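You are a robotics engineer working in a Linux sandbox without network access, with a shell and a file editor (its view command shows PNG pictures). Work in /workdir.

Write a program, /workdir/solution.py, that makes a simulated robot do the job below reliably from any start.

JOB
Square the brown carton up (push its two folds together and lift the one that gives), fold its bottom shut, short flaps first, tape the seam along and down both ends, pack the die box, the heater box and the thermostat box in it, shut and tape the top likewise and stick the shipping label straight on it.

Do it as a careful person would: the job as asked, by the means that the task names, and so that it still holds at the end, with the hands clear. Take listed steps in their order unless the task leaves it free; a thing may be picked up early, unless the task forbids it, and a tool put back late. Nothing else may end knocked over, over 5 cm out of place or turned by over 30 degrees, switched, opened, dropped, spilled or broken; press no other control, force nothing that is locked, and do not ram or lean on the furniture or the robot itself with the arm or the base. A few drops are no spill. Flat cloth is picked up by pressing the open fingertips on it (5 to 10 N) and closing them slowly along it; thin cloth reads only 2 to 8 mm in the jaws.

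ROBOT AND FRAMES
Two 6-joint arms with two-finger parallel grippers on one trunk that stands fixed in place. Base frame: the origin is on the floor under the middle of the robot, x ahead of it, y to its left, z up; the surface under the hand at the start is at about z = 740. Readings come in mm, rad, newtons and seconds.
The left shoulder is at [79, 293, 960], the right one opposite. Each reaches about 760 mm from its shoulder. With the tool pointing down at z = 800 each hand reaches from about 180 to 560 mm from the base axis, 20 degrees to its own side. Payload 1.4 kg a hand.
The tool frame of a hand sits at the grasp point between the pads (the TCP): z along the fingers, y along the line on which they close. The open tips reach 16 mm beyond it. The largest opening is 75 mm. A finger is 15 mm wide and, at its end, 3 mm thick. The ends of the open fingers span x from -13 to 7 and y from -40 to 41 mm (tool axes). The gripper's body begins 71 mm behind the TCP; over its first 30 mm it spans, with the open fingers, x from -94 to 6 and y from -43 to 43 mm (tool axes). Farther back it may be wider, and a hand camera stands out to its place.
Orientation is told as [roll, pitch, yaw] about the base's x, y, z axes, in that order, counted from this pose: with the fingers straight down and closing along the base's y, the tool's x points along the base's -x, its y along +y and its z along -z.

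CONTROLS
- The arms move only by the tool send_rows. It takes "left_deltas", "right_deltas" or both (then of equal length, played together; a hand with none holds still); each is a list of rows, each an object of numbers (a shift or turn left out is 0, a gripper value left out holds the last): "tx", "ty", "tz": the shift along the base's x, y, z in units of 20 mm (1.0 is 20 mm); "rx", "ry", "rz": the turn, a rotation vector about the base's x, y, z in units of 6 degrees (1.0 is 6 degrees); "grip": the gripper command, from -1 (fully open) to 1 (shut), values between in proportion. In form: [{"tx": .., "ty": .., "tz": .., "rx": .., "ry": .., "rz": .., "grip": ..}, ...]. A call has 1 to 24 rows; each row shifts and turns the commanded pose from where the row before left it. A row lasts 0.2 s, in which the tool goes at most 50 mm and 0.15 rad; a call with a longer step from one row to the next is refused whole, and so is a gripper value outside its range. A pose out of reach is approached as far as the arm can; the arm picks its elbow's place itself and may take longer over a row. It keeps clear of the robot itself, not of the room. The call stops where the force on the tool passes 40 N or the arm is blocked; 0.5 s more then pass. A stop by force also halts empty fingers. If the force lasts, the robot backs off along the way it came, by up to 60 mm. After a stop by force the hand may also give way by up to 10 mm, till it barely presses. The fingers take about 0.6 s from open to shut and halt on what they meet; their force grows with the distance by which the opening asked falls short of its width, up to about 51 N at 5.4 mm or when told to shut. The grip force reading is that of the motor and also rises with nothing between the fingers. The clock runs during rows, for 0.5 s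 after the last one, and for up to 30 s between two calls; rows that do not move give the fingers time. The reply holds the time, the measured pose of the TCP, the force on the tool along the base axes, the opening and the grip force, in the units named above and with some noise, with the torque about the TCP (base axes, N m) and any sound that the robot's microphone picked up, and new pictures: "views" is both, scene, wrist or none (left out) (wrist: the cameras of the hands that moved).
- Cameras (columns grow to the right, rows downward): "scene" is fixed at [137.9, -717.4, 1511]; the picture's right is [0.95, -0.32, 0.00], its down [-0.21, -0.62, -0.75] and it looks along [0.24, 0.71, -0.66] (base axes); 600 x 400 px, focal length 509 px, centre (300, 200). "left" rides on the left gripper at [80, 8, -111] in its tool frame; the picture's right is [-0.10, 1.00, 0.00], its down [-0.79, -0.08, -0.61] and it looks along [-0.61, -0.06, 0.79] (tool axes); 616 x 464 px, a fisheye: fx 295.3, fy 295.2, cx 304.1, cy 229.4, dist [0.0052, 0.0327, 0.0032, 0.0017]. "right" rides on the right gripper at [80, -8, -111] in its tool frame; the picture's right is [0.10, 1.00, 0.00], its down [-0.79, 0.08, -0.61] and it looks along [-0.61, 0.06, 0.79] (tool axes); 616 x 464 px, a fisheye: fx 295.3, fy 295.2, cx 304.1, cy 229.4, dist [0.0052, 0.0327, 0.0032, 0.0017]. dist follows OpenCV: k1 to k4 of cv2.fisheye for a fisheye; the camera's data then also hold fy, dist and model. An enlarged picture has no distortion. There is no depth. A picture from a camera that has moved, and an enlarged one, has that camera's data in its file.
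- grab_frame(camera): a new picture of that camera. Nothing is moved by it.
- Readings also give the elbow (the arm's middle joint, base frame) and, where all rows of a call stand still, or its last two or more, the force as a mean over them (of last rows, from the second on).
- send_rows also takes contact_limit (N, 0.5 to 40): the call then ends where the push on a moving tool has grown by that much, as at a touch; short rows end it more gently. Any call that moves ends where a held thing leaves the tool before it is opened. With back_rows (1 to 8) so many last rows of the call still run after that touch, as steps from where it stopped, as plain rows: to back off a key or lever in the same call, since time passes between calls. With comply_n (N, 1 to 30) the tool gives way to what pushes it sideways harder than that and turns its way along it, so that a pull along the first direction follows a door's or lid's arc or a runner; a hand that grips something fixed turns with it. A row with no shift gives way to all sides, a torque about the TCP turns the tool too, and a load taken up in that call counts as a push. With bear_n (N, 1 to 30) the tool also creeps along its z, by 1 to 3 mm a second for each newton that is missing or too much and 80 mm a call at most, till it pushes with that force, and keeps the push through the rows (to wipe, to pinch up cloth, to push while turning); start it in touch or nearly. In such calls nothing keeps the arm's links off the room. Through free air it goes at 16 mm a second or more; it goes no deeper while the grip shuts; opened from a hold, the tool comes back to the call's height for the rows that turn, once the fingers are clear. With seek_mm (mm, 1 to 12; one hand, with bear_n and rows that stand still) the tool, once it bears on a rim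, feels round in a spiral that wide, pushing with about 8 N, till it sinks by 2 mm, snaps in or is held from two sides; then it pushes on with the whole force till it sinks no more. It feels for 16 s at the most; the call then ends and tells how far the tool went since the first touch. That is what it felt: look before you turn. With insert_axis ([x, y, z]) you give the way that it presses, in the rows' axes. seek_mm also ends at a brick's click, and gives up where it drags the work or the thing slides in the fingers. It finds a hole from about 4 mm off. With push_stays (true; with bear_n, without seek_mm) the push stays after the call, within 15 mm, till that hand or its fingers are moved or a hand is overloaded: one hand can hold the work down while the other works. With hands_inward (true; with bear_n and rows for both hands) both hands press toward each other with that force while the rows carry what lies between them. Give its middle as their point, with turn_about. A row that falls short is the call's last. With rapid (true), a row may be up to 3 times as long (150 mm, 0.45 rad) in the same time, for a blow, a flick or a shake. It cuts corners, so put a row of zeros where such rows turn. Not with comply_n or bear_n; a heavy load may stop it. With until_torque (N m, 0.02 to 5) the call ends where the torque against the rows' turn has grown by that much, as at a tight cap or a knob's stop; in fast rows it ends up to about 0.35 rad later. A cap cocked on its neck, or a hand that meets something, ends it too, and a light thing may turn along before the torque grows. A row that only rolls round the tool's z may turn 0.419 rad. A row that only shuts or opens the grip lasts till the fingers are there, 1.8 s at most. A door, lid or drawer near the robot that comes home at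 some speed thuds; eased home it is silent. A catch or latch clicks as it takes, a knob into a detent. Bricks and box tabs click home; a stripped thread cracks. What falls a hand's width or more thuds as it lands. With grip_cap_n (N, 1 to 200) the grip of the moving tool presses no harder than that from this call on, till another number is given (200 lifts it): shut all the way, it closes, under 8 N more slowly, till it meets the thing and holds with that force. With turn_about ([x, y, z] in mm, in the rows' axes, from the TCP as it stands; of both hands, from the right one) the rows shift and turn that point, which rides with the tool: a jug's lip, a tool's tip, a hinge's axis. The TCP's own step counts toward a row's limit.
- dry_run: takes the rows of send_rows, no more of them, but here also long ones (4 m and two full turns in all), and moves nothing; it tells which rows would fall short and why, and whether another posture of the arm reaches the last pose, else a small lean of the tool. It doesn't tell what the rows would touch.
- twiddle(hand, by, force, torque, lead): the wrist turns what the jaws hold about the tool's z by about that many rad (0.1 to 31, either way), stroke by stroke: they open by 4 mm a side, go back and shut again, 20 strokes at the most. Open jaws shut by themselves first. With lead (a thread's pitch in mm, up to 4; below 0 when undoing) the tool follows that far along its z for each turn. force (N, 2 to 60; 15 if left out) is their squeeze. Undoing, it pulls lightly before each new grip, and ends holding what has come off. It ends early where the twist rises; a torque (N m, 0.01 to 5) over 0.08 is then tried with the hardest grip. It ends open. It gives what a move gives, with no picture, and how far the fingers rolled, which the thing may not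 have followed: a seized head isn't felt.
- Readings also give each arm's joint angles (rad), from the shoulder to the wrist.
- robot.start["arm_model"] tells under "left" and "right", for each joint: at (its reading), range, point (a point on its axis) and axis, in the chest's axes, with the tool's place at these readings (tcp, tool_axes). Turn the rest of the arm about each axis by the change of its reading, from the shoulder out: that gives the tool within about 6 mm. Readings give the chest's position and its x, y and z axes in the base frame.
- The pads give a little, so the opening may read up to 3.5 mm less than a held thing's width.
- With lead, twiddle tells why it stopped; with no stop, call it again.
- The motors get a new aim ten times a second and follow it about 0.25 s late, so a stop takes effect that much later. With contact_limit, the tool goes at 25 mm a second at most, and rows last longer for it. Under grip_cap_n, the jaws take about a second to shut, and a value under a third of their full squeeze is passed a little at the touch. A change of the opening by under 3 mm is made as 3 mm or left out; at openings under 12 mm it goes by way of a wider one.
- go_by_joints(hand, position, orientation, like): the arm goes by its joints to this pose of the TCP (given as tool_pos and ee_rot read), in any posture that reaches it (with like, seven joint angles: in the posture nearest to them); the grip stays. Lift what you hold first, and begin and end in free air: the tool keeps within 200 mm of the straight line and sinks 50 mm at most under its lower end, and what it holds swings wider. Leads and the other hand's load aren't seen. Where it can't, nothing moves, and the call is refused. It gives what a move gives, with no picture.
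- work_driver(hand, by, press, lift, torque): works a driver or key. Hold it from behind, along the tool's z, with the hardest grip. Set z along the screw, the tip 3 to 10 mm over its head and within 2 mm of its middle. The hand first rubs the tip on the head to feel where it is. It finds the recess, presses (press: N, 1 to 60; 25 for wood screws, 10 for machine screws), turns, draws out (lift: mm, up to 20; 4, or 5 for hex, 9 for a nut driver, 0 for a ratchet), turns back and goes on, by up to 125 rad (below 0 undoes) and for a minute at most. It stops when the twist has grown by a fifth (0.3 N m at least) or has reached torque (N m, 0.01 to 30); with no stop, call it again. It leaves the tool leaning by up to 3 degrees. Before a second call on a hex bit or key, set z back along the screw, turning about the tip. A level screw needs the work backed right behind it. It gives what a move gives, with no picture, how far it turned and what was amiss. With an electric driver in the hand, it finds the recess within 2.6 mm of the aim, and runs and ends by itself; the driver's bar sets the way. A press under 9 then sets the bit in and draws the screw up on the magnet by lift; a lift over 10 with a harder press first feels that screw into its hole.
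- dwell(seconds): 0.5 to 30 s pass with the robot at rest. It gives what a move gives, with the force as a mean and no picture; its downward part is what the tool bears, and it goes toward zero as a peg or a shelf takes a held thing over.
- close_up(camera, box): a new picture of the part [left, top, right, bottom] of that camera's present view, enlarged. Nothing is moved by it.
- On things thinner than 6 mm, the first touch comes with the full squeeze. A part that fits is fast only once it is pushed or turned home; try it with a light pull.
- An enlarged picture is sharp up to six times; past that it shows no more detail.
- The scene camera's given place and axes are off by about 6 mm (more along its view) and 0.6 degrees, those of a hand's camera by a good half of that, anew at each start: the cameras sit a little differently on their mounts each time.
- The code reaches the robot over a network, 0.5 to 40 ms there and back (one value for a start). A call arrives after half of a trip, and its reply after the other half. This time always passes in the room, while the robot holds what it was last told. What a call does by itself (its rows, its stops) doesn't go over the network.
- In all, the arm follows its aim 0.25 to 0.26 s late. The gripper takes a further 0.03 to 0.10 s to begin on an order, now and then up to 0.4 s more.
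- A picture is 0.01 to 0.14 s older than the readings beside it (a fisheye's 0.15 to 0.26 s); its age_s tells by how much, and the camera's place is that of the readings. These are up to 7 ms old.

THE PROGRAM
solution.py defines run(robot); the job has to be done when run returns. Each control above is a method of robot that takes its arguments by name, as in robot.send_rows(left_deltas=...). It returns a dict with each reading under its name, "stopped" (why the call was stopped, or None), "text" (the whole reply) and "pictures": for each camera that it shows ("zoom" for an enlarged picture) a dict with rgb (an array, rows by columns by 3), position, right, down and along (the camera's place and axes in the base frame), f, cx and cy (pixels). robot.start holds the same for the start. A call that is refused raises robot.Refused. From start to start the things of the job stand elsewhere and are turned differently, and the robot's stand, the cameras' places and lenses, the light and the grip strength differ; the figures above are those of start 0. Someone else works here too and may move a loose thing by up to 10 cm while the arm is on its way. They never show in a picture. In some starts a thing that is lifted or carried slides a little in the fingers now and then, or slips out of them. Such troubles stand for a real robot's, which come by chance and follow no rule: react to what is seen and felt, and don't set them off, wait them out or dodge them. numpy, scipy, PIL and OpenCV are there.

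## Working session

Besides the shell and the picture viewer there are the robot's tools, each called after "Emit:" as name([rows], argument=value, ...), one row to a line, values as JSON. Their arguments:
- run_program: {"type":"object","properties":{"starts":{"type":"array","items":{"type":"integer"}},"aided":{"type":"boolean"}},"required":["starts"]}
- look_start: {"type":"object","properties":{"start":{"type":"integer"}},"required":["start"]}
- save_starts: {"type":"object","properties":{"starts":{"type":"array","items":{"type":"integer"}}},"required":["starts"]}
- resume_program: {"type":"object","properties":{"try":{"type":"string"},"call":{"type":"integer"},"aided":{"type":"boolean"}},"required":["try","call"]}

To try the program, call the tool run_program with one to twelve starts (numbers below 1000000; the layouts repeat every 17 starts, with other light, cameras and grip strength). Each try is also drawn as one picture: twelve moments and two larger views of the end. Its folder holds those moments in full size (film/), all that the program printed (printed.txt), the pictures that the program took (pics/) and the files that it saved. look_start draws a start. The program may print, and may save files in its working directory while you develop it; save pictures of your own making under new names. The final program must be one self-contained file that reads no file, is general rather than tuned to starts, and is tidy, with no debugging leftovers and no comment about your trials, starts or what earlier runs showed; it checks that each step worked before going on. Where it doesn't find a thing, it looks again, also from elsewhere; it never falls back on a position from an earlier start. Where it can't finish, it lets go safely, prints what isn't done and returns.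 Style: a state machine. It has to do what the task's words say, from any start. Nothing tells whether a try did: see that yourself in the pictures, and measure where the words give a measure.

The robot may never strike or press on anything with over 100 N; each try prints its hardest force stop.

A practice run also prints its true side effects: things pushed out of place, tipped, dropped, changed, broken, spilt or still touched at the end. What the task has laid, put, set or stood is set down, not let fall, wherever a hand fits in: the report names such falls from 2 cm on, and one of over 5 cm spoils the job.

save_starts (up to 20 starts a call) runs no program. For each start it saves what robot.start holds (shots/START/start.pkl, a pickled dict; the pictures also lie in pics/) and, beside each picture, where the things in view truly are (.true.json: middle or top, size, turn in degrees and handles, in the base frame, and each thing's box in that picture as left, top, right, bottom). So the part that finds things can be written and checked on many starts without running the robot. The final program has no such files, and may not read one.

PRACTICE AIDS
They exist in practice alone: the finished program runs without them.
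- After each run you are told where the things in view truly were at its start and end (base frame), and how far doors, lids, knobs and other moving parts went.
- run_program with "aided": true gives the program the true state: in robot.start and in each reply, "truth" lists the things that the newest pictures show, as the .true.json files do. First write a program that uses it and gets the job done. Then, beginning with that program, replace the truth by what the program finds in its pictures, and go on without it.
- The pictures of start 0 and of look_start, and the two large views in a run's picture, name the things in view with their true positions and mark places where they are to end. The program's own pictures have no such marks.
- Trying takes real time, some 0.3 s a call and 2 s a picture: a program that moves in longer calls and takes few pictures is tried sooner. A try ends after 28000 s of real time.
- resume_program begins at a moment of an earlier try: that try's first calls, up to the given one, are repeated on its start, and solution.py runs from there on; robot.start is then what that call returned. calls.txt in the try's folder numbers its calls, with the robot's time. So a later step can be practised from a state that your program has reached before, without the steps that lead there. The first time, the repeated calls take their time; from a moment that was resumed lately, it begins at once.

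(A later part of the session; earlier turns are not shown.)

```bash
cd /workdir && sed -n 236,425p src/h_job.py
```

```text
                options.append((self.best_grip(LEFT, name, square, box.x + shift)[1] + 0.1*min(room[-1], 40) - 0.02*norm(shift), box.x + shift))
        better, x = max(options, key=lambda option: option[0], default=(-100, None))
        if min(worth, better) < -50:
            return False
        self.grasp(LEFT, name, grip)
        self.rig.move(left=self.held[LEFT][1].goal(x, up=1, push=TOUCH), speed=50)
        self.leave(LEFT, x)
        return True

    def take_stock(self):
        for name in self.things:
            self.sight.locate(name)
        return 'make_room' if self.carton.flat else 'square_up'

    def make_room(self):
        """Moves the boxes that lie where the carton has to go."""
        self.choose_places()
        for name in self.order:
            if self.things[name].blocks()[0].distance(self.keep_free).min() < 6:
                self.sight.locate(name)
                if self.move_box(name, self.keep_free, -100):
                    return 'make_room'
        return 'square_up'

    def square_up(self):
        """Opens the carton, unless it shows to be open."""
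        carton = self.carton
        self.sight.locate('carton')
        carton.skews = ()
        if carton.x[3] > 70:
            return 'stand_up'
        if carton.x[3] < 9:
            carton.x[3], carton.doubt[3] = 2, 0
            clear = self.space.distance(self.squaring_room(carton.x[:3]), ['carton']).min() > 14
            if not clear or (np.abs(carton.x[:3] - self.flat_place) > V(30, 25, 7)).any():
                self.shift_carton(self.flat_place, V(12, 8, 5))
        elif self.space.distance(self.squaring_room(carton.x[:3] + V(*(70 - 70*cosd(carton.x[3]))*carton.axes[:2, 0], 0)), ['carton']).min() < 5:
            return self.push_back()
        u = carton.axes[:, 0]
        anchor, hinge = self.touch_folds(u)
        try:
            self.lift_fold(anchor, hinge, u)
            self.overbend(anchor, hinge, u)
        finally:
            carton.x[:2], carton.skews, carton.doubt[3] = (anchor + 103*u)[:2], (85, 58, 30, 2), 12
            self.lose_sight(carton.place + 30*u, (320, 250, 150))
        return 'square_up'

    def push_back(self):
        """Pushes the half open carton by its left fold to where the left hand has room."""
        carton = self.carton
        u = carton.axes[:, 0]
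        start = carton.place - (114 + 70*cosd(carton.x[3]))*u + 2*EZ
        end = start + max(30, (on_table(self.flat_place) - 170*toward(self.flat_place[2]) - start) @ u)*u
        axes = rz(carton.x[2]) @ self.lean(LEFT, (12, 4, -4), [(start + up*EZ, carton.x[2]) for up in (0, 90)], [(end, carton.x[2])])
        self.space.approach(left=Goal(start + 90*EZ, axes, 0))
        self.sight.recheck('carton', LEFT)
        self.rig.move(left=[Goal(start - 4*EZ, push=TOUCH), Goal(start, push=TOUCH), Goal(end, push=2*u), Goal(end - 15*u + 60*EZ)], speed=60)
        carton.x[:2] += (end - start)[:2]
        carton.skews = (carton.x[3],)
        return 'square_up'

    def slanted(self, h, degrees):
        return squaring_axes(self.carton.x, h, degrees)

    def touch_folds(self, u):
        """Plants the left fingers behind the left fold and sets the right ones to the right fold, at just its height.

        Returns where the left ones are, and the crease about which the right ones then swing."""
        rig, carton = self.rig, self.carton
        half, rise = 100 + 70*cosd(carton.x[3]), 140*(sind(carton.x[3]) - sind(2))

        def tips(height, **how):
            return {LEFT: Goal(carton.place - (half + 12)*u + height*EZ, self.slanted(LEFT, -28), 0, **how),
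                    RIGHT: Goal(carton.place + (half + 16)*u + (height + rise)*EZ, self.slanted(RIGHT, 25), 0, **how)}
        self.space.approach(**tips(70))
        self.sight.recheck('carton', *HANDS)
        rig.move(**tips(22), settle=2)
        rig.move(**tips(-7, push=TOUCH), speed=60)
        expect(rig.lag(LEFT)[2] < 16, "the left hand doesn't get down to the table", 'take_stock')
        level = rig.where(RIGHT)[2] + 0.32*rig.force(RIGHT)[2] + self.fold_height if carton.flat else TABLE + rise
        foot, aim = rig.where(LEFT)*FLAT, level
        rig.move(left=Goal(rig.where(LEFT), push=-7*EZ))
        for _ in range(4):
            rig.move(right=Goal(foot + (2*half + 26)*u + aim*EZ), speed=40, settle=0.8)
            rig.move(right=Goal(foot + (2*half - 12)*u + aim*EZ, push=TOUCH), speed=25)
            anchor, start = rig.where(LEFT), rig.where(RIGHT)
            if abs(level - start[2]) < 1.2 or not carton.flat:
                break
            aim += 0.8*(level - start[2])
        return anchor, start - 140*(cosd(carton.x[3])*u + sind(carton.x[3])*EZ)

    def lift_fold(self, anchor, hinge, u):
        """Pushes the folds together and lifts the right one, till the walls are past square."""
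        rig, skew = self.rig, self.carton.x[3]

        def push(angle, force):
            at = hinge + 140*(cosd(angle)*u + sind(angle)*EZ)
            line = unit(at - anchor)
            return (Goal(R=self.slanted(LEFT, -max(28, angle - 60)), push=max(0, force - 4)*line - 7*EZ),
                    Goal(at, self.slanted(RIGHT, 25 + 0.3*min(angle, 40)), push=-force*line))

        def go(*steps):
            for left, right in (push(*step) for step in steps if step[0] >= skew):
                rig.move(left=left, right=right, speed=60)
            return norm(rig.where(RIGHT) - rig.where(LEFT))
        if self.carton.flat:
            for force in (8, 16):
                span = go((skew, force))
                if span < 325:
                    self.fold_height -= 1.8
                    raise Trouble('the fingers slip over the fold')
            if span - go((8, 16), (15, 16), (25, 12)) < 2.5:
                go((12, 12), (skew, 8), (skew, 0))
                self.fold_height += 1.3
                raise Trouble("the carton doesn't open")
        go((25, 5), (40, 4), (55, 2), (70, 2), (85, 2), (100, 2))
        expect(norm(rig.lag(RIGHT)) < 25, "the fold doesn't rise")

    def overbend(self, anchor, hinge, u):
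        """Hooks the right fingers over the raised fold and holds the walls well past square, so that they stay up."""
        rig, corner = self.rig, hinge + 140*(cosd(100)*u + sind(100)*EZ) + 3*(EZ - u)

        def over(at, slant, beyond=20):
            return Goal(at + rot(cross(EZ, u), slant - 17) @ (2*u - beyond*EZ), self.slanted(RIGHT, slant) @ rot(EY, 0.6*slant - 12), push=TOUCH)

        def swing(radius, *angles):
            rig.move(right=[over(corner - 144*EZ + radius*(cosd(a)*u + sind(a)*EZ), -25) for a in angles], speed=60)
        rig.move(right=[over(corner, 20, 8), over(corner - 3*u, 0, 14), over(corner - 12*u - 6*EZ, -25)], speed=40)
        rig.move(left=[Goal(anchor + 12*(EZ - u), push=TOUCH), Goal(anchor + 110*EZ - 90*u), Goal(anchor + 170*EZ - 200*u)], speed=100)
        swing(140, 105, 120, 132, 141)
        rig.call('dwell', seconds=20)
        swing(144, 135, 120, 105, 90, 75)
        rig.move(right=Goal(corner + 70*u + 41*EZ))

    def stand_up(self):
        """Stands the lying carton on its far end."""
        carton = self.carton
        self.sight.locate('carton')
        if carton.form.lying:
            self.roll_carton(38 if carton.form.lower_shut else 33, 33, self.bench, carton.form._replace(lying=False))
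            self.sight.locate('carton')
            expect(not carton.form.lying, "the carton doesn't stand")
        carton.forms, carton.doubt[3:] = [], (4, 3, 3, 3, 3)
        self.folded = self.taped = 0
        self.done.add('square the carton up')
        return 'find_box' if carton.form.lower_shut else 'fold_short_flap'

    def fold_short_flap(self):
        self.turn_carton(-90)
        self.fold(self.folded, SHORT_FOLD, 55)
        self.folded += 1
        return 'fold_short_flap' if self.folded < 2 else 'crease_short_flaps'

    def crease_short_flaps(self):
        """Holds both well past flat for a while. Then they stay down, and the long flaps don't catch on their edges."""
        rig, carton = self.rig, self.carton
        self.turn_carton(-90)
        creases = {LEFT if inward[1] < 0 else RIGHT: (crease, inward) for crease, inward in map(carton.crease, (0, 1))}
        axes = {h: rz(heading(inward)) @ self.lean(h, (16, 22), [(crease + 47*inward + z*EZ, heading(inward)) for z in (70, -45)], twists=(0,))
                for h, (crease, inward) in creases.items()}

        def both(*steps, **how):
            rig.move(**{h: [Goal(crease + d*inward + z*EZ, axes[h], 0, force and -force*EZ) for d, z, force in steps]
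                        for h, (crease, inward) in creases.items()}, **how)
        self.space.approach(**{h: Goal(crease + 30*inward + 90*EZ, axes[h], 0) for h, (crease, inward) in creases.items()})
        self.sight.recheck('carton', *HANDS)
        both((30, 60, None), settle=3)
        carton.forms = [carton.form, carton.form.folded(85, 0, 1)]
        both((40, 38, 2), (52, 22, 4), (52, 5, 4), (51, -15, 4), (48, -30, 4), (45, -45, 4), speed=70)
        rig.call('dwell', seconds=25)
        both((52, -10, 3), (52, 20, 1), speed=70)
        both((30, 90, None))
        carton.form, carton.forms = carton.forms[1], []
        return 'fold_long_flap'

    def fold_long_flap(self):
        self.turn_carton(-45)
        self.carton.x[2] = wrap(self.carton.x[2] + 45, 180) - 45
        self.fold(self.folded, LONG_FOLD, 48, 'crease_short_flaps' if self.tries > 1 else None)
        self.folded += 1
        if self.folded < 4:
            return 'fold_long_flap'
        self.done.add('shut the top' if self.carton.form.lower_shut else 'fold the bottom shut')
        return 'tape_end'

    def tape_end(self):
        """Tapes up the far end and along the seam till past its middle; the left hand holds the flaps down at first."""
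        rig, carton = self.rig, self.carton
        yaw = -45 - 180*self.taped
```

```bash
cd /workdir && cat src/c_things.py src/dev.py
```

```text
# ---------------------------------------------------------------- the things

class Block:
    """A box, or a cylinder about its third axis; its paint tells how it looks."""
    RING = np.array([(cosd(a), sind(a), z) for a in range(0, 360, 18) for z in (-1, 1)])

    def __init__(self, centre, size, paint=None, axes=np.eye(3), hull=CORNERS):
        self.centre, self.half, self.paint, self.axes, self.hull = V(*centre), V(*size)/2, paint, axes, hull

    def corners(self):
        return self.centre + (self.hull*self.half) @ self.axes.T

    def placed(self, p, R):
        return Block(p + R @ self.centre, 2*self.half, self.paint, R @ self.axes, self.hull)

    def distance(self, points):
        d = np.abs((points - self.centre) @ self.axes)
        if self.hull is self.RING:
            d[..., 0], d[..., 1] = np.hypot(d[..., 0], d[..., 1]), 0
        d = d - self.half
        return np.linalg.norm(np.maximum(d, 0), axis=-1) + np.minimum(d.max(-1), 0)


class Thing:
    """Something that rests on the table. Its state x is its place, its heading and what else may vary, each with a doubt.

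    Its form is a list of blocks; where that is in doubt, forms lists those it may have. It looks the same after a turn by period;
    enough is the share of its edges that a picture has to show."""

    def __init__(self, form, period=360, enough=0.5, doubt=(15, 15, 10), weight=2.4):
        self.form, self.forms, self.period, self.enough, self.weight = form, [], period, enough, weight
        self.doubt, self.x = V(*doubt), np.zeros(len(doubt))

    @property
    def place(self):
        return on_table(self.x)

    @property
    def axes(self):
        return rz(self.x[2])

    @property
    def likeness(self):
        """The share of its edges that can be expected to fit; a shape with bare parts is only roughly known."""
        return 0.8 if any(block.paint == 'bare' for block in self.blocks()) else 1.0

    def adopt(self, x):
        self.x = x

    def variants(self):
        return [(form, self.x) for form in self.forms or [self.form]]

    def blocks(self, x=None):
        x = self.x if x is None else x
        return [part.placed(on_table(x), rz(x[2])) for part in self.form]

    def corners(self, x=None):
        return np.vstack([block.corners() for block in self.blocks(x)])

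    def balls(self):
        """Centres and radii of balls that fill it, in its own axes."""
        found = []
        for part in self.form:
            radius = min(part.half.min(), 15)
            if radius > 5:
                points = grid(*(np.linspace(radius - half, half - radius, math.ceil(half/radius - 0.3)) for half in part.half))
                points = part.centre + points @ part.axes.T
                found += [(*p, radius + 2) for p in points[part.distance(points) < 5 - radius]]
        return np.array(found).reshape(-1, 4)


class Held(Thing):
    """Something in the fingers, with its origin and axes as they should be; x is its shift and turn in the tool's axes."""

    def __init__(self, form, origin, axes, tcp, R, doubt):
        super().__init__(form, doubt=doubt)
        self.frames = origin, axes, tcp, R

    def pose(self, x):
        origin, axes, tcp, R = self.frames
        turn = exp_rot(R @ np.radians(x[3:]))
        return tcp + R @ x[:3] + turn @ (origin - tcp), turn @ axes

    def blocks(self, x=None):
        return [part.placed(*self.pose(self.x if x is None else x)) for part in self.form]


class Form(collections.namedtuple('Form', 'lying lower_shut flaps')):
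    """The carton lies or stands, and its lower end is shut or not; flaps are the upper ones' angles: short -x, +x, long -y, +y."""
    OPEN, SHUT = (0,)*4, (90,)*4

    def folded(self, angle, *flaps):
        return self._replace(flaps=tuple(angle if k in flaps else old for k, old in enumerate(self.flaps)))


class Carton(Thing):
    """The carton. x also holds the angle between its walls, and how far the upper flaps are off the angles of its form.

    Where it lies, the upper flaps are those at its own -y. Where the angle between the walls is in doubt, skews lists some."""
    LONG, SHORT, WALL, FLAP, CARD = 200.0, 140.0, 101.0, 70.0, 4.0
    CREASES = 47, 47, 51, 51

    def __init__(self):
        super().__init__(Form(True, False, Form.OPEN), 180, 0.4, (15, 15, 10, 0, 0, 0, 0, 0))
        self.x[3], self.skews = 2.0, ()

    def variants(self):
        return [(form, np.concatenate([x[:3], [skew], x[4:]])) for form, x in super().variants() for skew in self.skews or [x[3]]]

    def adopt(self, x):
        self.x = x*(np.arange(len(x)) < 4)

    def middle(self, x=None):
        """The middle of the walls."""
        x = self.x if x is None else x
        if self.form.lying:
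            return on_table(x) + (self.CARD + self.SHORT/2*abs(sind(x[3])))*EZ
        return on_table(x) + (52 if self.form.lower_shut else 121)*EZ

    @property
    def top(self):
        return self.middle() + 53*EZ

    @property
    def flat(self):
        return bool(self.form.lying and self.x[3] < 9)

    def reach(self):
        """Half its length and half its width on the table."""
        return V(170 if self.flat else 104, 121 if self.form.lying else 74)

    def crease(self, flap):
        """The middle of an upper flap's crease, and the way from there across the standing carton."""
        inward = (1, -1)[flap % 2]*toward(self.x[2] + self.x[3]*(flap > 1))
        return self.middle() - ((self.LONG, self.SHORT)[flap > 1] + self.CARD)/2*inward + self.CREASES[flap]*EZ, inward

    def blocks(self, x=None):
        x = self.x if x is None else x
        slant, parts = toward(x[3]), []
        for k, (along, width, across, depth) in enumerate([(slant, self.SHORT, EX, self.LONG)]*2 + [(EX, self.LONG, slant, self.SHORT)]*2):
            side = (-1, 1)[k % 2]
            out = cross(along, EZ)*side*(1 if k < 2 else -1)
            middle = side*depth/2*across + self.CARD/2*out
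            parts.append(Block(middle, (width + 4, self.CARD, self.WALL), 'card', np.column_stack([along, out, EZ])))
            upper = self.form.flaps[k] + x[4 + k]*(0 if self.form.flaps == Form.SHUT else 2 if 30 < self.form.flaps[k] < 70 else 1)
            for end, angle in ((1, upper), (-1, 90*self.form.lower_shut)):
                flap = cosd(angle)*end*EZ - sind(angle)*out
                parts.append(Block(middle + self.CREASES[k]*end*EZ + self.FLAP/2*flap, (width - 5, self.CARD, self.FLAP), 'card',
                                   np.column_stack([along, cross(flap, along), flap])))
        R = rz(x[2]) @ rot(EX, 90) if self.form.lying else rz(x[2])
        return [part.placed(self.middle(x), R) for part in parts]


BOXES = {'heater box': ('white', 115, 46, 36), 'die box': ('green', 110, 52, 40), 'thermostat box': ('orange', 62, 46, 38)}
GUN = [Block((-86.7, -18.5, 29), (127, 20, 29), 'red'), Block((36.4, 9.2, 29), (106, 106, 48), 'orange', hull=Block.RING),
       Block((36.4, 9.2, 54), (74, 74, 1), 'hub', hull=Block.RING), Block((141, -50, 29), (25, 25, 52), 'dark', hull=Block.RING),
       Block((100, -35, 29), (80, 30, 48), None, rz(-20))]
TAPE = [GUN[1], Block((141, -50, 29), (25, 25, 48), 'orange', hull=Block.RING), Block((116, -30, 29), (83, 1, 48), 'orange', rz(-47))]
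PLATE = np.array([(-40, -22, 0), (-40, 12, 0), (45, 20, 0), (143, -42, 0), (138, -56, 0), (20, -42, 0)], float)
FALLEN_GUN = [GUN[0], Block(GUN[1].centre, 2*GUN[1].half, 'warm', hull=Block.RING), Block((138, -50, 29), (25, 25, 48), 'warm', hull=Block.RING),
              Block((103.5, -7.5, 29), (110, 1, 48), 'warm', rz(-64)), Block((134, -31, 29), (43, 1, 48), 'warm', rz(-53)),
              Block((50, -18, 2), (180, 70, 2), 'bare', hull=(PLATE - (50, -18, 0))/(90, 35, 1))]
FEEDER = [Block((0, 30.3, 36.5), (119, 109, 73), 'dark'), Block((0, 0, 75), (76, 114, 0.2), 'white')]
LABEL = [Block((0, 0, 0), (76, 114, 0.2), 'pale')]
SHEET = [Block((0, 0, 0), (420, 306, 1)), Block((101, -95, 1), (97, 68, 1), 'card'),
         Block((-97, -101, 1), (92, 70, 1), 'card', hull=Block.RING), Block((-45, 0, 1), (84, 62, 1), 'card', hull=Block.RING)]
LEAFLET = [part.placed(V(0, -20, 132), rot(EX, 60)) for part in SHEET]
FINGER = np.array([(6, 0, 16), (6, 3, 16), (-7, 0, 16), (6, 0, -10), (-18, 0, -10), (6, 8, -10)], float)


def bulk(x, size):
    """A plain box that stands for something else."""
    thing = Thing([Block((0, 0, size[2]/2), size)])
    thing.x = x
    return thing


def box_forms(name):
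    """A box as it stands, and as it may lie after a fall. The white one is known by its top and the print on that."""
    paint, a, b, c = BOXES[name]
    return [[Block((0, 0, z/2), (x, y, z), paint)] if paint != 'white' else
            [Block((0, 0, z/2), (x, y, z)), Block((0, 0, z), (x, y, 0.1), 'pale'), Block((0, 0, z), (x - 19, y - 16, 0.1), 'ink')]
            for x, y, z in ((a, b, c), (a, c, b), (b, c, a)) if z < 80]


def gun_pose(roll):
    """The origin and the axes of the gun where it rests on the table, rolled about its handle by so much."""
    middle = GUN[0].centre*EZ
    corners = np.vstack([part.corners() for part in GUN]) - middle
    R = max((rot(EY, -pitch) @ rot(EX, roll) for pitch in range(-8, 30) if roll % 180 or not pitch), key=lambda R: (corners @ R[2]).min())
    return (2*cosd(roll)**2 - (corners @ R[2]).min())*EZ - R @ middle, R


def gun_form(roll):
    """The gun as it lies on its plate (0), or after a fall: on its back (-90), on its roller (90) or under its plate (180)."""
    return [part.placed(*gun_pose(roll)) for part in FALLEN_GUN] if roll % 360 else GUN


def fallen_forms(name):
    return box_forms(name) if name in BOXES else [gun_form(roll) for roll in (0, -90, 90, 180)]


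def things_of_the_job():
    things = {'carton': Carton(), 'label feeder': Thing(FEEDER), 'tape gun': Thing(GUN)}
    return things | {name: Thing(box_forms(name)[0], 180, 0.65, weight=1.5) for name in reversed(BOXES)}


np.set_printoptions(precision=1, suppress=True, linewidth=200)
import pickle, base64, time, zlib, io, traceback, collections
NAMES={'tape gun':'red tape gun','label feeder':'shipping label'}
import sys; DEV0=sys._getframe().f_lineno
MAXT=3; RESUME=None; STOP='end'; LOG=[]
def log(*a):
    LOG.append(' '.join(str(x) for x in a)); open('log.txt','w').write('\n'.join(LOG)+'\n')
def caller(skip=()):
    return '<'.join(f'{f.name}:{f.lineno}' for f in traceback.extract_stack()[:-2][::-1] if f.name not in ('go','move','<lambda>','call','send','run','travel','approach','glances','step','logged','both','<listcomp>')+skip and f.lineno<DEV0 and 'solution' in f.filename)[:44]
class DevRig(Rig):
    def __init__(s, robot):
        s.T = {}; s.newest = {}; s.n = 0; s.pics=3
        s.note(robot.start); Rig.__init__(s, robot)
    def note(s, r):
        if r.get('truth') and r.get('pictures'):
            s.newest = {t['name'].replace('brown carton ', ''): t for t in r['truth']}; s.T.update(s.newest)
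    def call(s, name, **kw):
        s.n += 1
        r = Rig.call(s, name, **kw); s.note(r)
        for h in HANDS:
            if h+'_deltas' in kw and len(kw[h+'_deltas'])<24:
                p,R=s.reading(h); d=s.sent[h][0]-p
                if norm(d)>50: open('off.txt','a').write(f"{s.n} {h} {caller().split('<')[0]} {norm(d):.0f} {np.degrees(norm(log_rot(s.sent[h][1]@R.T))):.0f} {norm(s.force(h)):.1f} {int(f'({h} hand): the arm was blocked' in r['text'])}\n")
        extra = [l for l in r['text'].split('\n') if l and not l.startswith(('left_','right_','clock','chest','left joints','right joints','truth','stops so far'))]
        if extra and name=='send_rows': log(f'[{s.n}] TEXT', extra)
        if r.get('pictures'): log(f'[{s.n}] pic#{SHOT[0]+1}', kw.get('camera'), s.truth())
        return r
    def truth(s):
        o=[]
        for n,t in s.newest.items():
            if n=='brown carton': o.append(f"C{t['centre']}y{t['yaw']:.0f}t{t['tilt']}".replace('.0','').replace(' ',''))
            elif 'now' in t and (abs(t['now'])>2) and n not in ('back wall','right wall'): o.append(''.join(w[0] if w!='back' else 'k' for w in n.split()[:2])+f"={t['now']:.0f}")
        return ' '.join(sorted(o))
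    def realign(s):
        if s.adrift: log('   REALIGN',s.adrift)
        Rig.realign(s)
    def move(s, **kw):
        try: Rig.move(s, **kw)
        finally:
            o = f"[{s.n}] t{s.now['clock']:.0f} {caller()}"+(f' MARGIN{s.margin:.0f}' if s.margin<2 else '')
            for h in HANDS:
                if kw.get(h):
                    g=kw[h][-1] if isinstance(kw[h],list) else kw[h]
                    p, R = s.pose(h); pc, Rc = s.wanted(h,g.point)
                    o += f" | {h[0]} {s.where(h,g.point).round()} e{s.where(h,g.point)-pc} r{np.degrees(norm(log_rot(R@Rc.T))):.0f} F{V(*s.now[h+'_contact_force']).round()} g{s.gap(h):.0f}"
            snap=SNAP and any(k in o for k in SNAP)
            log(o.replace('. ',' ').replace('.]',']').replace('  ',' ').replace('  ',' '))
            if snap and sys.exc_info()[0] is None: JOB[0].sight.take(SNAPCAM,JOB[0].carton.place+CORNERS*V(150,150,130)+130*EZ)
SNAP=(); SNAPCAM='scene'
def true_state(T,name,thing):
    if name=='carton':
        if 'left wall' in T and 'right wall' in T:
            a,b=V(*T['left wall']['centre']),V(*T['right wall']['centre']); return V(*((a+b)/2)[:2],heading(b-a))
        if 'back wall' in T and 'brown carton' in T:
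            a,b=V(*T['back wall']['centre']),V(*T['brown carton']['centre']); return V(*((a+b)/2)[:2],T['brown carton']['yaw'])
    elif NAMES.get(name,name) in T:
        k=T[NAMES.get(name,name)]; return V(*k['centre'][:2],k['yaw'])
JOB=[None]; SHOT=[0]
def dump(name,*what):
    job=JOB[0]; step=job.__dict__.pop('step',None); f=io.BytesIO(); Pk(f).dump((job,*what)); open(name,'wb').write(zlib.compress(f.getvalue()))
    if step: job.step=step
class DevSight(Sight):
    def view(s,camera,picture,*a,**k):
        if JOB[0]: SHOT[0]+=1; dump(f'sv_{SHOT[0]:03d}.pkl',camera,k)
        return Sight0.view(s,camera,picture,*a,**k)
    def err(s,name):
        t=s.things[name]; y=true_state(s.rig.newest,name,t)
        return f'{name} x={t.x.round()} err='+('?' if y is None else f'{V(*(t.x[:2]-y[:2]),wrap(t.x[2]-y[2],t.period))}')
    def seek(s,name,*a,**k):
        d=Sight0.seek(s,name,*a,**k); log('   LOCATE' if d else '   NOTFOUND',s.err(name)); return d
    def measure(s,view,thing):
        r=Sight0.measure(s,view,thing); t=s.rig.newest.get('shipping label'); log('   MEASURE',thing.x,r,LASTFIT[0],t and (t['centre'],t['yaw'],t['tilt'])); return r
    def recheck(s,name,*a,**k):
        try: return Sight0.recheck(s,name,*a,**k)
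        finally: log('   RECHECK',s.err(name),LASTFIT[0])
    def check_hold(s,h,form,origin,axes,*a):
        r=Sight0.check_hold(s,h,form,origin,axes,*a); R=s.rig.pose(h)[1]
        n=JOB[0].held[h][0] if h in JOB[0].held else 'label'; t=s.rig.newest.get(NAMES.get(n,n)); c=V(0,0,29) if 'gun' in n else form[0].centre
        log('   HOLD',n,r and f'{R.T@(r[0]-origin)}{R.T@np.degrees(log_rot(r[1]@axes.T))}',LASTFIT[0],t and f"true y{t['yaw']} t{t['tilt']}"+''.join(f" | {o+a@c-V(*t['centre'])} y{heading(a[:,0]):.0f} t{np.degrees(np.arccos(a[2,2])):.0f}" for o,a in [(origin,axes)]+[r]*bool(r))); return r
    def shows(s,*a):
        r=Sight0.shows(s,*a); log('   SHOWS',round(r,2)); r<0.9 and log('TROUBLE shows'); return r
LASTFIT=['']; Fit0=Fit
class Fit(Fit0):
    def __init__(f,*a,**k):
        Fit0.__init__(f,*a,**k); LASTFIT[0]=f'm{f.match:.2f} s{f.sight:.2f} n{f.matched:.0f}'
Sight0=Sight; Sight=DevSight
class Pk(pickle.Pickler):
    def persistent_id(s,o):
        if isinstance(o,type) and globals().get(o.__name__) is o and (o is Form or o.__module__==Pk.__module__): return o.__name__
        if o is ROBOT: return 'ROBOT'
        if o is Block.RING: return 'RING'
        if o is CORNERS: return 'CORNERS'
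        if isinstance(o,np.ndarray) and o.size>20000: return 'NONE'
class Up(pickle.Unpickler):
    def persistent_load(s,n): return Block.RING if n=='RING' else None if n=='NONE' else globals()[n]
def patch(job): pass
def run(robot):
    global ROBOT; ROBOT=robot
    if RESUME:
        job,state=Up(io.BytesIO(zlib.decompress(base64.b64decode(RESUME)))).load()
        job.sight.wide.grey=np.zeros((400,600)); [a.__dict__.setdefault('restraint',1.0) for a in job.rig.arm.values()]; patch(job)
    else:
        job=Job(DevRig(robot)); state='survey'
    step=job.step; JOB[0]=job
    def logged(state):
        dump(f'ck_{job.rig.n:04d}_{state}.pkl',state)
        log(f'=== {state} call {job.rig.n} t{job.rig.now["clock"]:.0f}')
        if state==STOP or sum(l.startswith('TROUBLE') for l in LOG)>=MAXT: return 'end'
        try: return step(state)
        except Trouble as why:
            log('TROUBLE',why,[f'{f.name}:{f.lineno}' for f in traceback.extract_tb(why.__traceback__)][2:]); raise
    job.step=logged
    try: job.run(state)
    finally: print(f'calls {job.rig.n} t {job.rig.now["clock"]:.0f}')
```

```bash
cd /workdir && cat src/f_sight.py
```

```text
class Sight:
    """The cameras. They find the things, and their own errors and those of the arms.

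    bias: the scene camera's shift and turn, then for each arm its joints' offsets, its shift and that of its camera."""
    REGION = V(150, -700), V(900, 480)
    FIRST = {LEFT: 6, RIGHT: 18}

    def __init__(self, rig, space):
        self.rig, self.space, self.things = rig, space, things_of_the_job()
        self.white = {camera: white_of(picture) for camera, picture in rig.now['pictures'].items()}
        root = np.diag([6, 6, 8, 0.01, 0.01, 0.01] + 2*[0.01, 0.012, 0.012, 0.05, 0.035, 0.035, 4, 4, 3, 4, 3, 5])
        for h, k in self.FIRST.items():
            root[k + 6:k + 9, k:k + 6] = -rig.arm[h].levers(rig.joints(h), TCP).T @ root[k:k + 6, k:k + 6]
        self.prior = self.bias, self.spread = np.zeros(len(root)), root @ root.T
        self.views = [self.view(camera, rig.now['pictures'][camera], True) for camera in ('scene', *HANDS)]
        self.wide = self.views[0]

    def view(self, camera, picture, check_mount=False, bare=None):
        view = View(picture, self.white[camera], len(self.bias))
        if camera == 'scene':
            view.gain[:, :6] = np.eye(6)
        else:
            arm, q, k = self.rig.nominal[camera], self.rig.joints(camera), self.FIRST[camera]
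            view.pivot, R = arm.pose(q)
            view.gain[:3, k + 9:k + 12] = R
            if check_mount:
                self.check_mount(view, R, self.rig.gap(camera))
            view.gain[:, k:k + 9] = np.block([[arm.levers(q, TCP).T, np.eye(3)], [arm.chain(q)[2].T, np.zeros((3, 3))]])
            view.doubt = V(1.3, 1.3, 1.3, 0.006, 0.006, 0.006)
        view.error = view.gain @ self.bias
        for h in HANDS:
            centres, radii = self.rig.arm[h].spheres(self.rig.joints(h))
            shown = np.ones(len(radii), bool)
            shown[Arm.HAND_BALLS:-Arm.LINKS] = h != bare
            shown[Arm.PALM:Arm.HAND_BALLS] = shown[-Arm.LINKS:] = h != camera
            view.hide(centres[shown], radii[shown] + 3)
        return view

    def check_mount(self, view, R, gap):
        """Learns how a hand's camera sits from where it shows the open fingers."""
        fingers = Thing([Block(view.pivot + R @ (side*gap/2*EY) - TABLE*EZ, (2, 2*side, 2), 'dark', R, FINGER) for side in (-1, 1)])
        fingers.doubt, view.doubt = np.zeros(3), V(0.5, 0.5, 0.5, 0, 0, 0)
        fit = Fit([view], [fingers], *self.prior, (10, 6, 3, 2, 1.5))
        if fit.match > 0.55:
            self.bias, self.prior = self.bias + fit.bias - self.prior[0], (fit.bias, fit.spread)

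    def take(self, camera, points=None, **how):
        """A new picture; of the scene camera, enlarged round these points. What the hands hold is left out, but for a bare one."""
        if camera == 'scene' and points is not None:
            uv, size = self.wide.project(points, self.bias[:6]), V(*self.wide.grey.shape[::-1])
            half = np.clip(((np.ptp(uv, axis=0) + 70)/size).max(), 0.25, 1)*size/2
            middle = np.clip((uv.min(0) + uv.max(0))/2, half, size - half)
            if half[0] < 0.42*size[0]:
                box = [round(v) for v in (*middle - half, *middle + half)]
                return self.view(camera, self.rig.call('close_up', camera=camera, box=box)['pictures']['zoom'], **how)
        return self.view(camera, self.rig.call('grab_frame', camera=camera)['pictures'][camera], **how)

    def search(self, view, name, low, high):
        """Seeks a thing between two corners of the table, and notes where and in which form it is."""
        thing, found = self.things[name], []
        before = thing.form, thing.x
        for thing.form, thing.x in thing.variants():
            view.error = view.gain @ self.bias
            starts = likely_states(view, thing, low, high, self.space.blocks([name]))
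            for state, score in [start for start in starts if start[1] > 0.25] + [(thing.x, 0.5)]*(name in self.space.things):
                fit = Fit([view], [thing], self.bias, self.spread, (14, 8, 5, 3, 3), [state])
                if fit.match > 0.72 and fit.sight > thing.enough:
                    found.append((fit.match + 0.4*score + 0.2*fit.sight, thing.form, fit.states[0]))
        view.error, (thing.form, thing.x) = view.gain @ self.bias, before
        if found:
            _, thing.form, state = max(found, key=lambda option: option[0])
            thing.adopt(state)
            self.space.things[name] = thing
        return bool(found)

    def calibrate(self, views, known, reach, trust):
        """Fits all the known things at once, and learns the errors from that."""
        things = list(self.space.things.values())
        fit = things and Fit(views, things, *known, reach, trust=trust, guess=self.bias)
        if not fit or fit.match < 0.7 or fit.matched < 25:
            return False
        self.bias, self.spread = fit.bias, fit.spread
        for h, k in self.FIRST.items():
            self.rig.arm[h].offset, self.rig.arm[h].shift = fit.bias[k:k + 6], fit.bias[k + 6:k + 9]
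        for thing, state in zip(things, fit.states):
            thing.adopt(state)
        return True

    def gather(self, view):
        """Learns from a view, and seeks in it what is still missing."""
        if view.doubt.any() and not self.calibrate([view], (self.bias, 2*self.spread), (35, 25, 15, 8, 5), 8):
            return
        self.views.append(view)
        for name, thing in self.things.items():
            fit = name in self.space.things and Fit([view], [thing], self.bias, self.spread, (6, 3))
            if not fit or fit.match < 0.6 and fit.sight > thing.enough:
                self.search(view, name, *self.REGION)
        self.calibrate(self.views, self.prior, (6, 3), 1)

    def survey(self):
        """Finds all the things, from the scene camera and from postures of the hands all over the table."""
        first, self.views = self.views, []
        self.gather(first[0])
        views = self.look_round(HANDS)
        self.gather(next(views))
        for view in first[1:]:
            self.gather(view)
        for look in (((400, 200, 890, 0, 10), (330, -170, 860, 30, 0)), ((380, -10, 860, 30, 10), (400, -450, 890, 0, 10)),
                     ((440, -60, 870, 20, 35), (330, -400, 860, -20, 20)), ((300, 220, 900, -10, 0), (400, -230, 860, 25, 30))):
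            self.space.travel(**{h: self.space.posture(h, V(x, y, z), rot(EX, -roll*self.rig.arm[h].side) @ rot(EY, -pitch) @ DOWN)
                                 for h, (x, y, z, roll, pitch) in zip(HANDS, look)})
            for h in HANDS:
                self.gather(self.take(h, check_mount=True))
        while set(self.things) - set(self.space.things) and (view := next(views, None)):
            self.gather(view)
        missing = [name for name in self.things if name not in self.space.things]
        if missing:
            raise Trouble(f"can't find the {' and the '.join(missing)}")
        if not self.calibrate(self.views, self.prior, (4, 3, 3), 1):
            raise Trouble("the pictures don't agree")
        self.turn_by_slots(self.things['carton'])
        self.find_leaflet()

    def find_leaflet(self):
        """The leaflet stands at the back and faces the robot; it is known by its drawings."""
        leaflet = Thing(LEAFLET, 90)
        leaflet.x[2] = -90
        leaflet.x, score = max((likely_states(view, leaflet, *self.REGION, self.space.blocks())[0] for view in self.views),
                               key=lambda found: found[1])
        if score > 0.45:
            self.space.things['leaflet'] = leaflet

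    def turn_by_slots(self, carton):
        """The flat carton's heading runs from its short upper panel to its long one; the slots lie between them."""
        def darkness(side):
            lines = np.array([[(side*(u - 30), side*v, 10) for v in (*range(-112, -60, 6), *range(64, 116, 6))] for u in range(-8, 9)])
            total = 0
            for view in self.views:
                uv = view.project(carton.place + lines @ carton.axes.T)
                shade = (np.log(sample(view.grey, uv) + 0.05)*sample(view.whole, uv).min(0)).sum(1)
                total += np.median(shade) - shade.min()
            return total
        carton.x[2] = wrap(carton.x[2] + 180*(darkness(-1) > darkness(1)))

    def peek(self, h, target, side):
        """Points a hand's camera at a place, from one side or the other."""
        arm = self.rig.arm[h]
        poses = [rz(heading(target - arm.base) + turn) @ rot(EX, roll) @ rot(EY, -pitch) @ DOWN
                 for pitch in (5, 20, 35, 50) for roll in (0, 20*side) for turn in (0, 35*side)]
        q, margin = (np.array(part) for part in zip(*(arm.solve(target - far*R[:, 2], R) for far in (170, 230) for R in poses)))
        worth = np.minimum(np.minimum(margin, self.space.room({h: q})), 20) - 0.1*np.arange(len(q))
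        if worth.max() > 0:
            self.space.travel(**{h: q[np.argmax(worth)]})
        return worth.max() > 0

    def look_round(self, free):
        """Views of the whole table: the scene camera's, then those of the free hands from here and there."""
        self.space.make_way(self.wide.eye, grid((250, 400, 550), range(-450, 301, 150), (TABLE,)), free)
        yield self.take('scene')
        for x, y in ((230, 130), (240, 300), (400, 150), (560, 250), (600, 20), (420, 380), (280, -480), (500, -560), (260, -200)):
            h = LEFT if y > -100 else RIGHT
            if h in free and self.peek(h, V(x, y, TABLE + 60), 1):
                yield self.take(h)

    def glances(self, points, free):
        """Ever more laborious views of these points; only the free hands are moved for them."""
        uv = self.wide.project(points, self.bias[:6])
        if ((uv > 0) & (uv < self.wide.grey.shape[::-1])).all(1).mean() > 0.6:
            if sum(self.space.hiding(h, self.rig.joints(h), self.wide.eye, points) for h in HANDS) < 0.3 or not free:
                yield self.take('scene', points)
            if free:
                self.space.make_way(self.wide.eye, points, free)
                yield self.take('scene', points)
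        middle = points.mean(0)
        for h in sorted(free, key=lambda h: norm(middle - self.rig.arm[h].base)):
            for side in (1, -1):
                if self.peek(h, middle, side):
                    yield self.take(h)

    def seek(self, name, free=HANDS):
        """Seeks a thing where it was last, then all over the table. Returns the view that shows it, or None."""
        thing = self.things[name]
        for views, region in ((self.glances(thing.corners(), free), (thing.x[:2] - 150, thing.x[:2] + 150)),
                              (self.look_round(free), self.REGION)):
            for view in views:
                if self.search(view, name, *region):
                    return view
        return None

    def locate(self, name):
        view = self.seek(name)
        expect(view, f"can't find the {name}")
        return view

    def check_hold(self, h, form, origin, axes, doubt, *cameras):
        """Where the thing in a hand truly is: its origin and axes, given as they should be; None if it doesn't show there."""
        thing = Held(form, origin, axes, *self.rig.pose(h), doubt)
        fit = Fit([self.take(camera, thing.corners(), bare=h) for camera in cameras], [thing], self.bias, self.spread)
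        return thing.pose(fit.states[0]) if fit.match > 0.5 and fit.matched > 12 else None

    def measure(self, view, thing):
        """The state of a thing that is about where it should be; None if it doesn't show there."""
        fit = Fit([view], [thing], self.bias, self.spread)
        return fit.states[0] if fit.match > 0.6 and fit.matched > 12 else None

    def shows(self, view, paint, points):
        """The share of those of these points in sight that have this paint."""
        uv = view.project(points)[None]
        seen = sample(view.whole, uv) > 0.9
        expect(seen.mean() > 0.5, 'the view is blocked')
        return float((sample(view.paint(paint), uv)[seen] > 0.4).mean())

    def recheck(self, name, *cameras, tolerance=14):
        """A last look before a thing is touched: is it still where it was?"""
        thing = self.things[name]
        views, fits = [self.take(camera, thing.corners()) for camera in cameras], []
        for thing.form in thing.forms or [thing.form]:
            fits.append((Fit(views, [thing], self.bias, self.spread, (18, 10, 6, 3, 3), trust=2), thing.form))
        fit, thing.form = max(fits, key=lambda option: option[0].match)
        expect(fit.match > 0.55 or fit.sight < 0.1, f'the {name} is no longer where it was')
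        if fit.matched > 25:
            before = thing.x
            thing.adopt(fit.states[0])
            expect(norm((thing.x - before)[:3]) < tolerance, f'the {name} has moved')
        return fit
```

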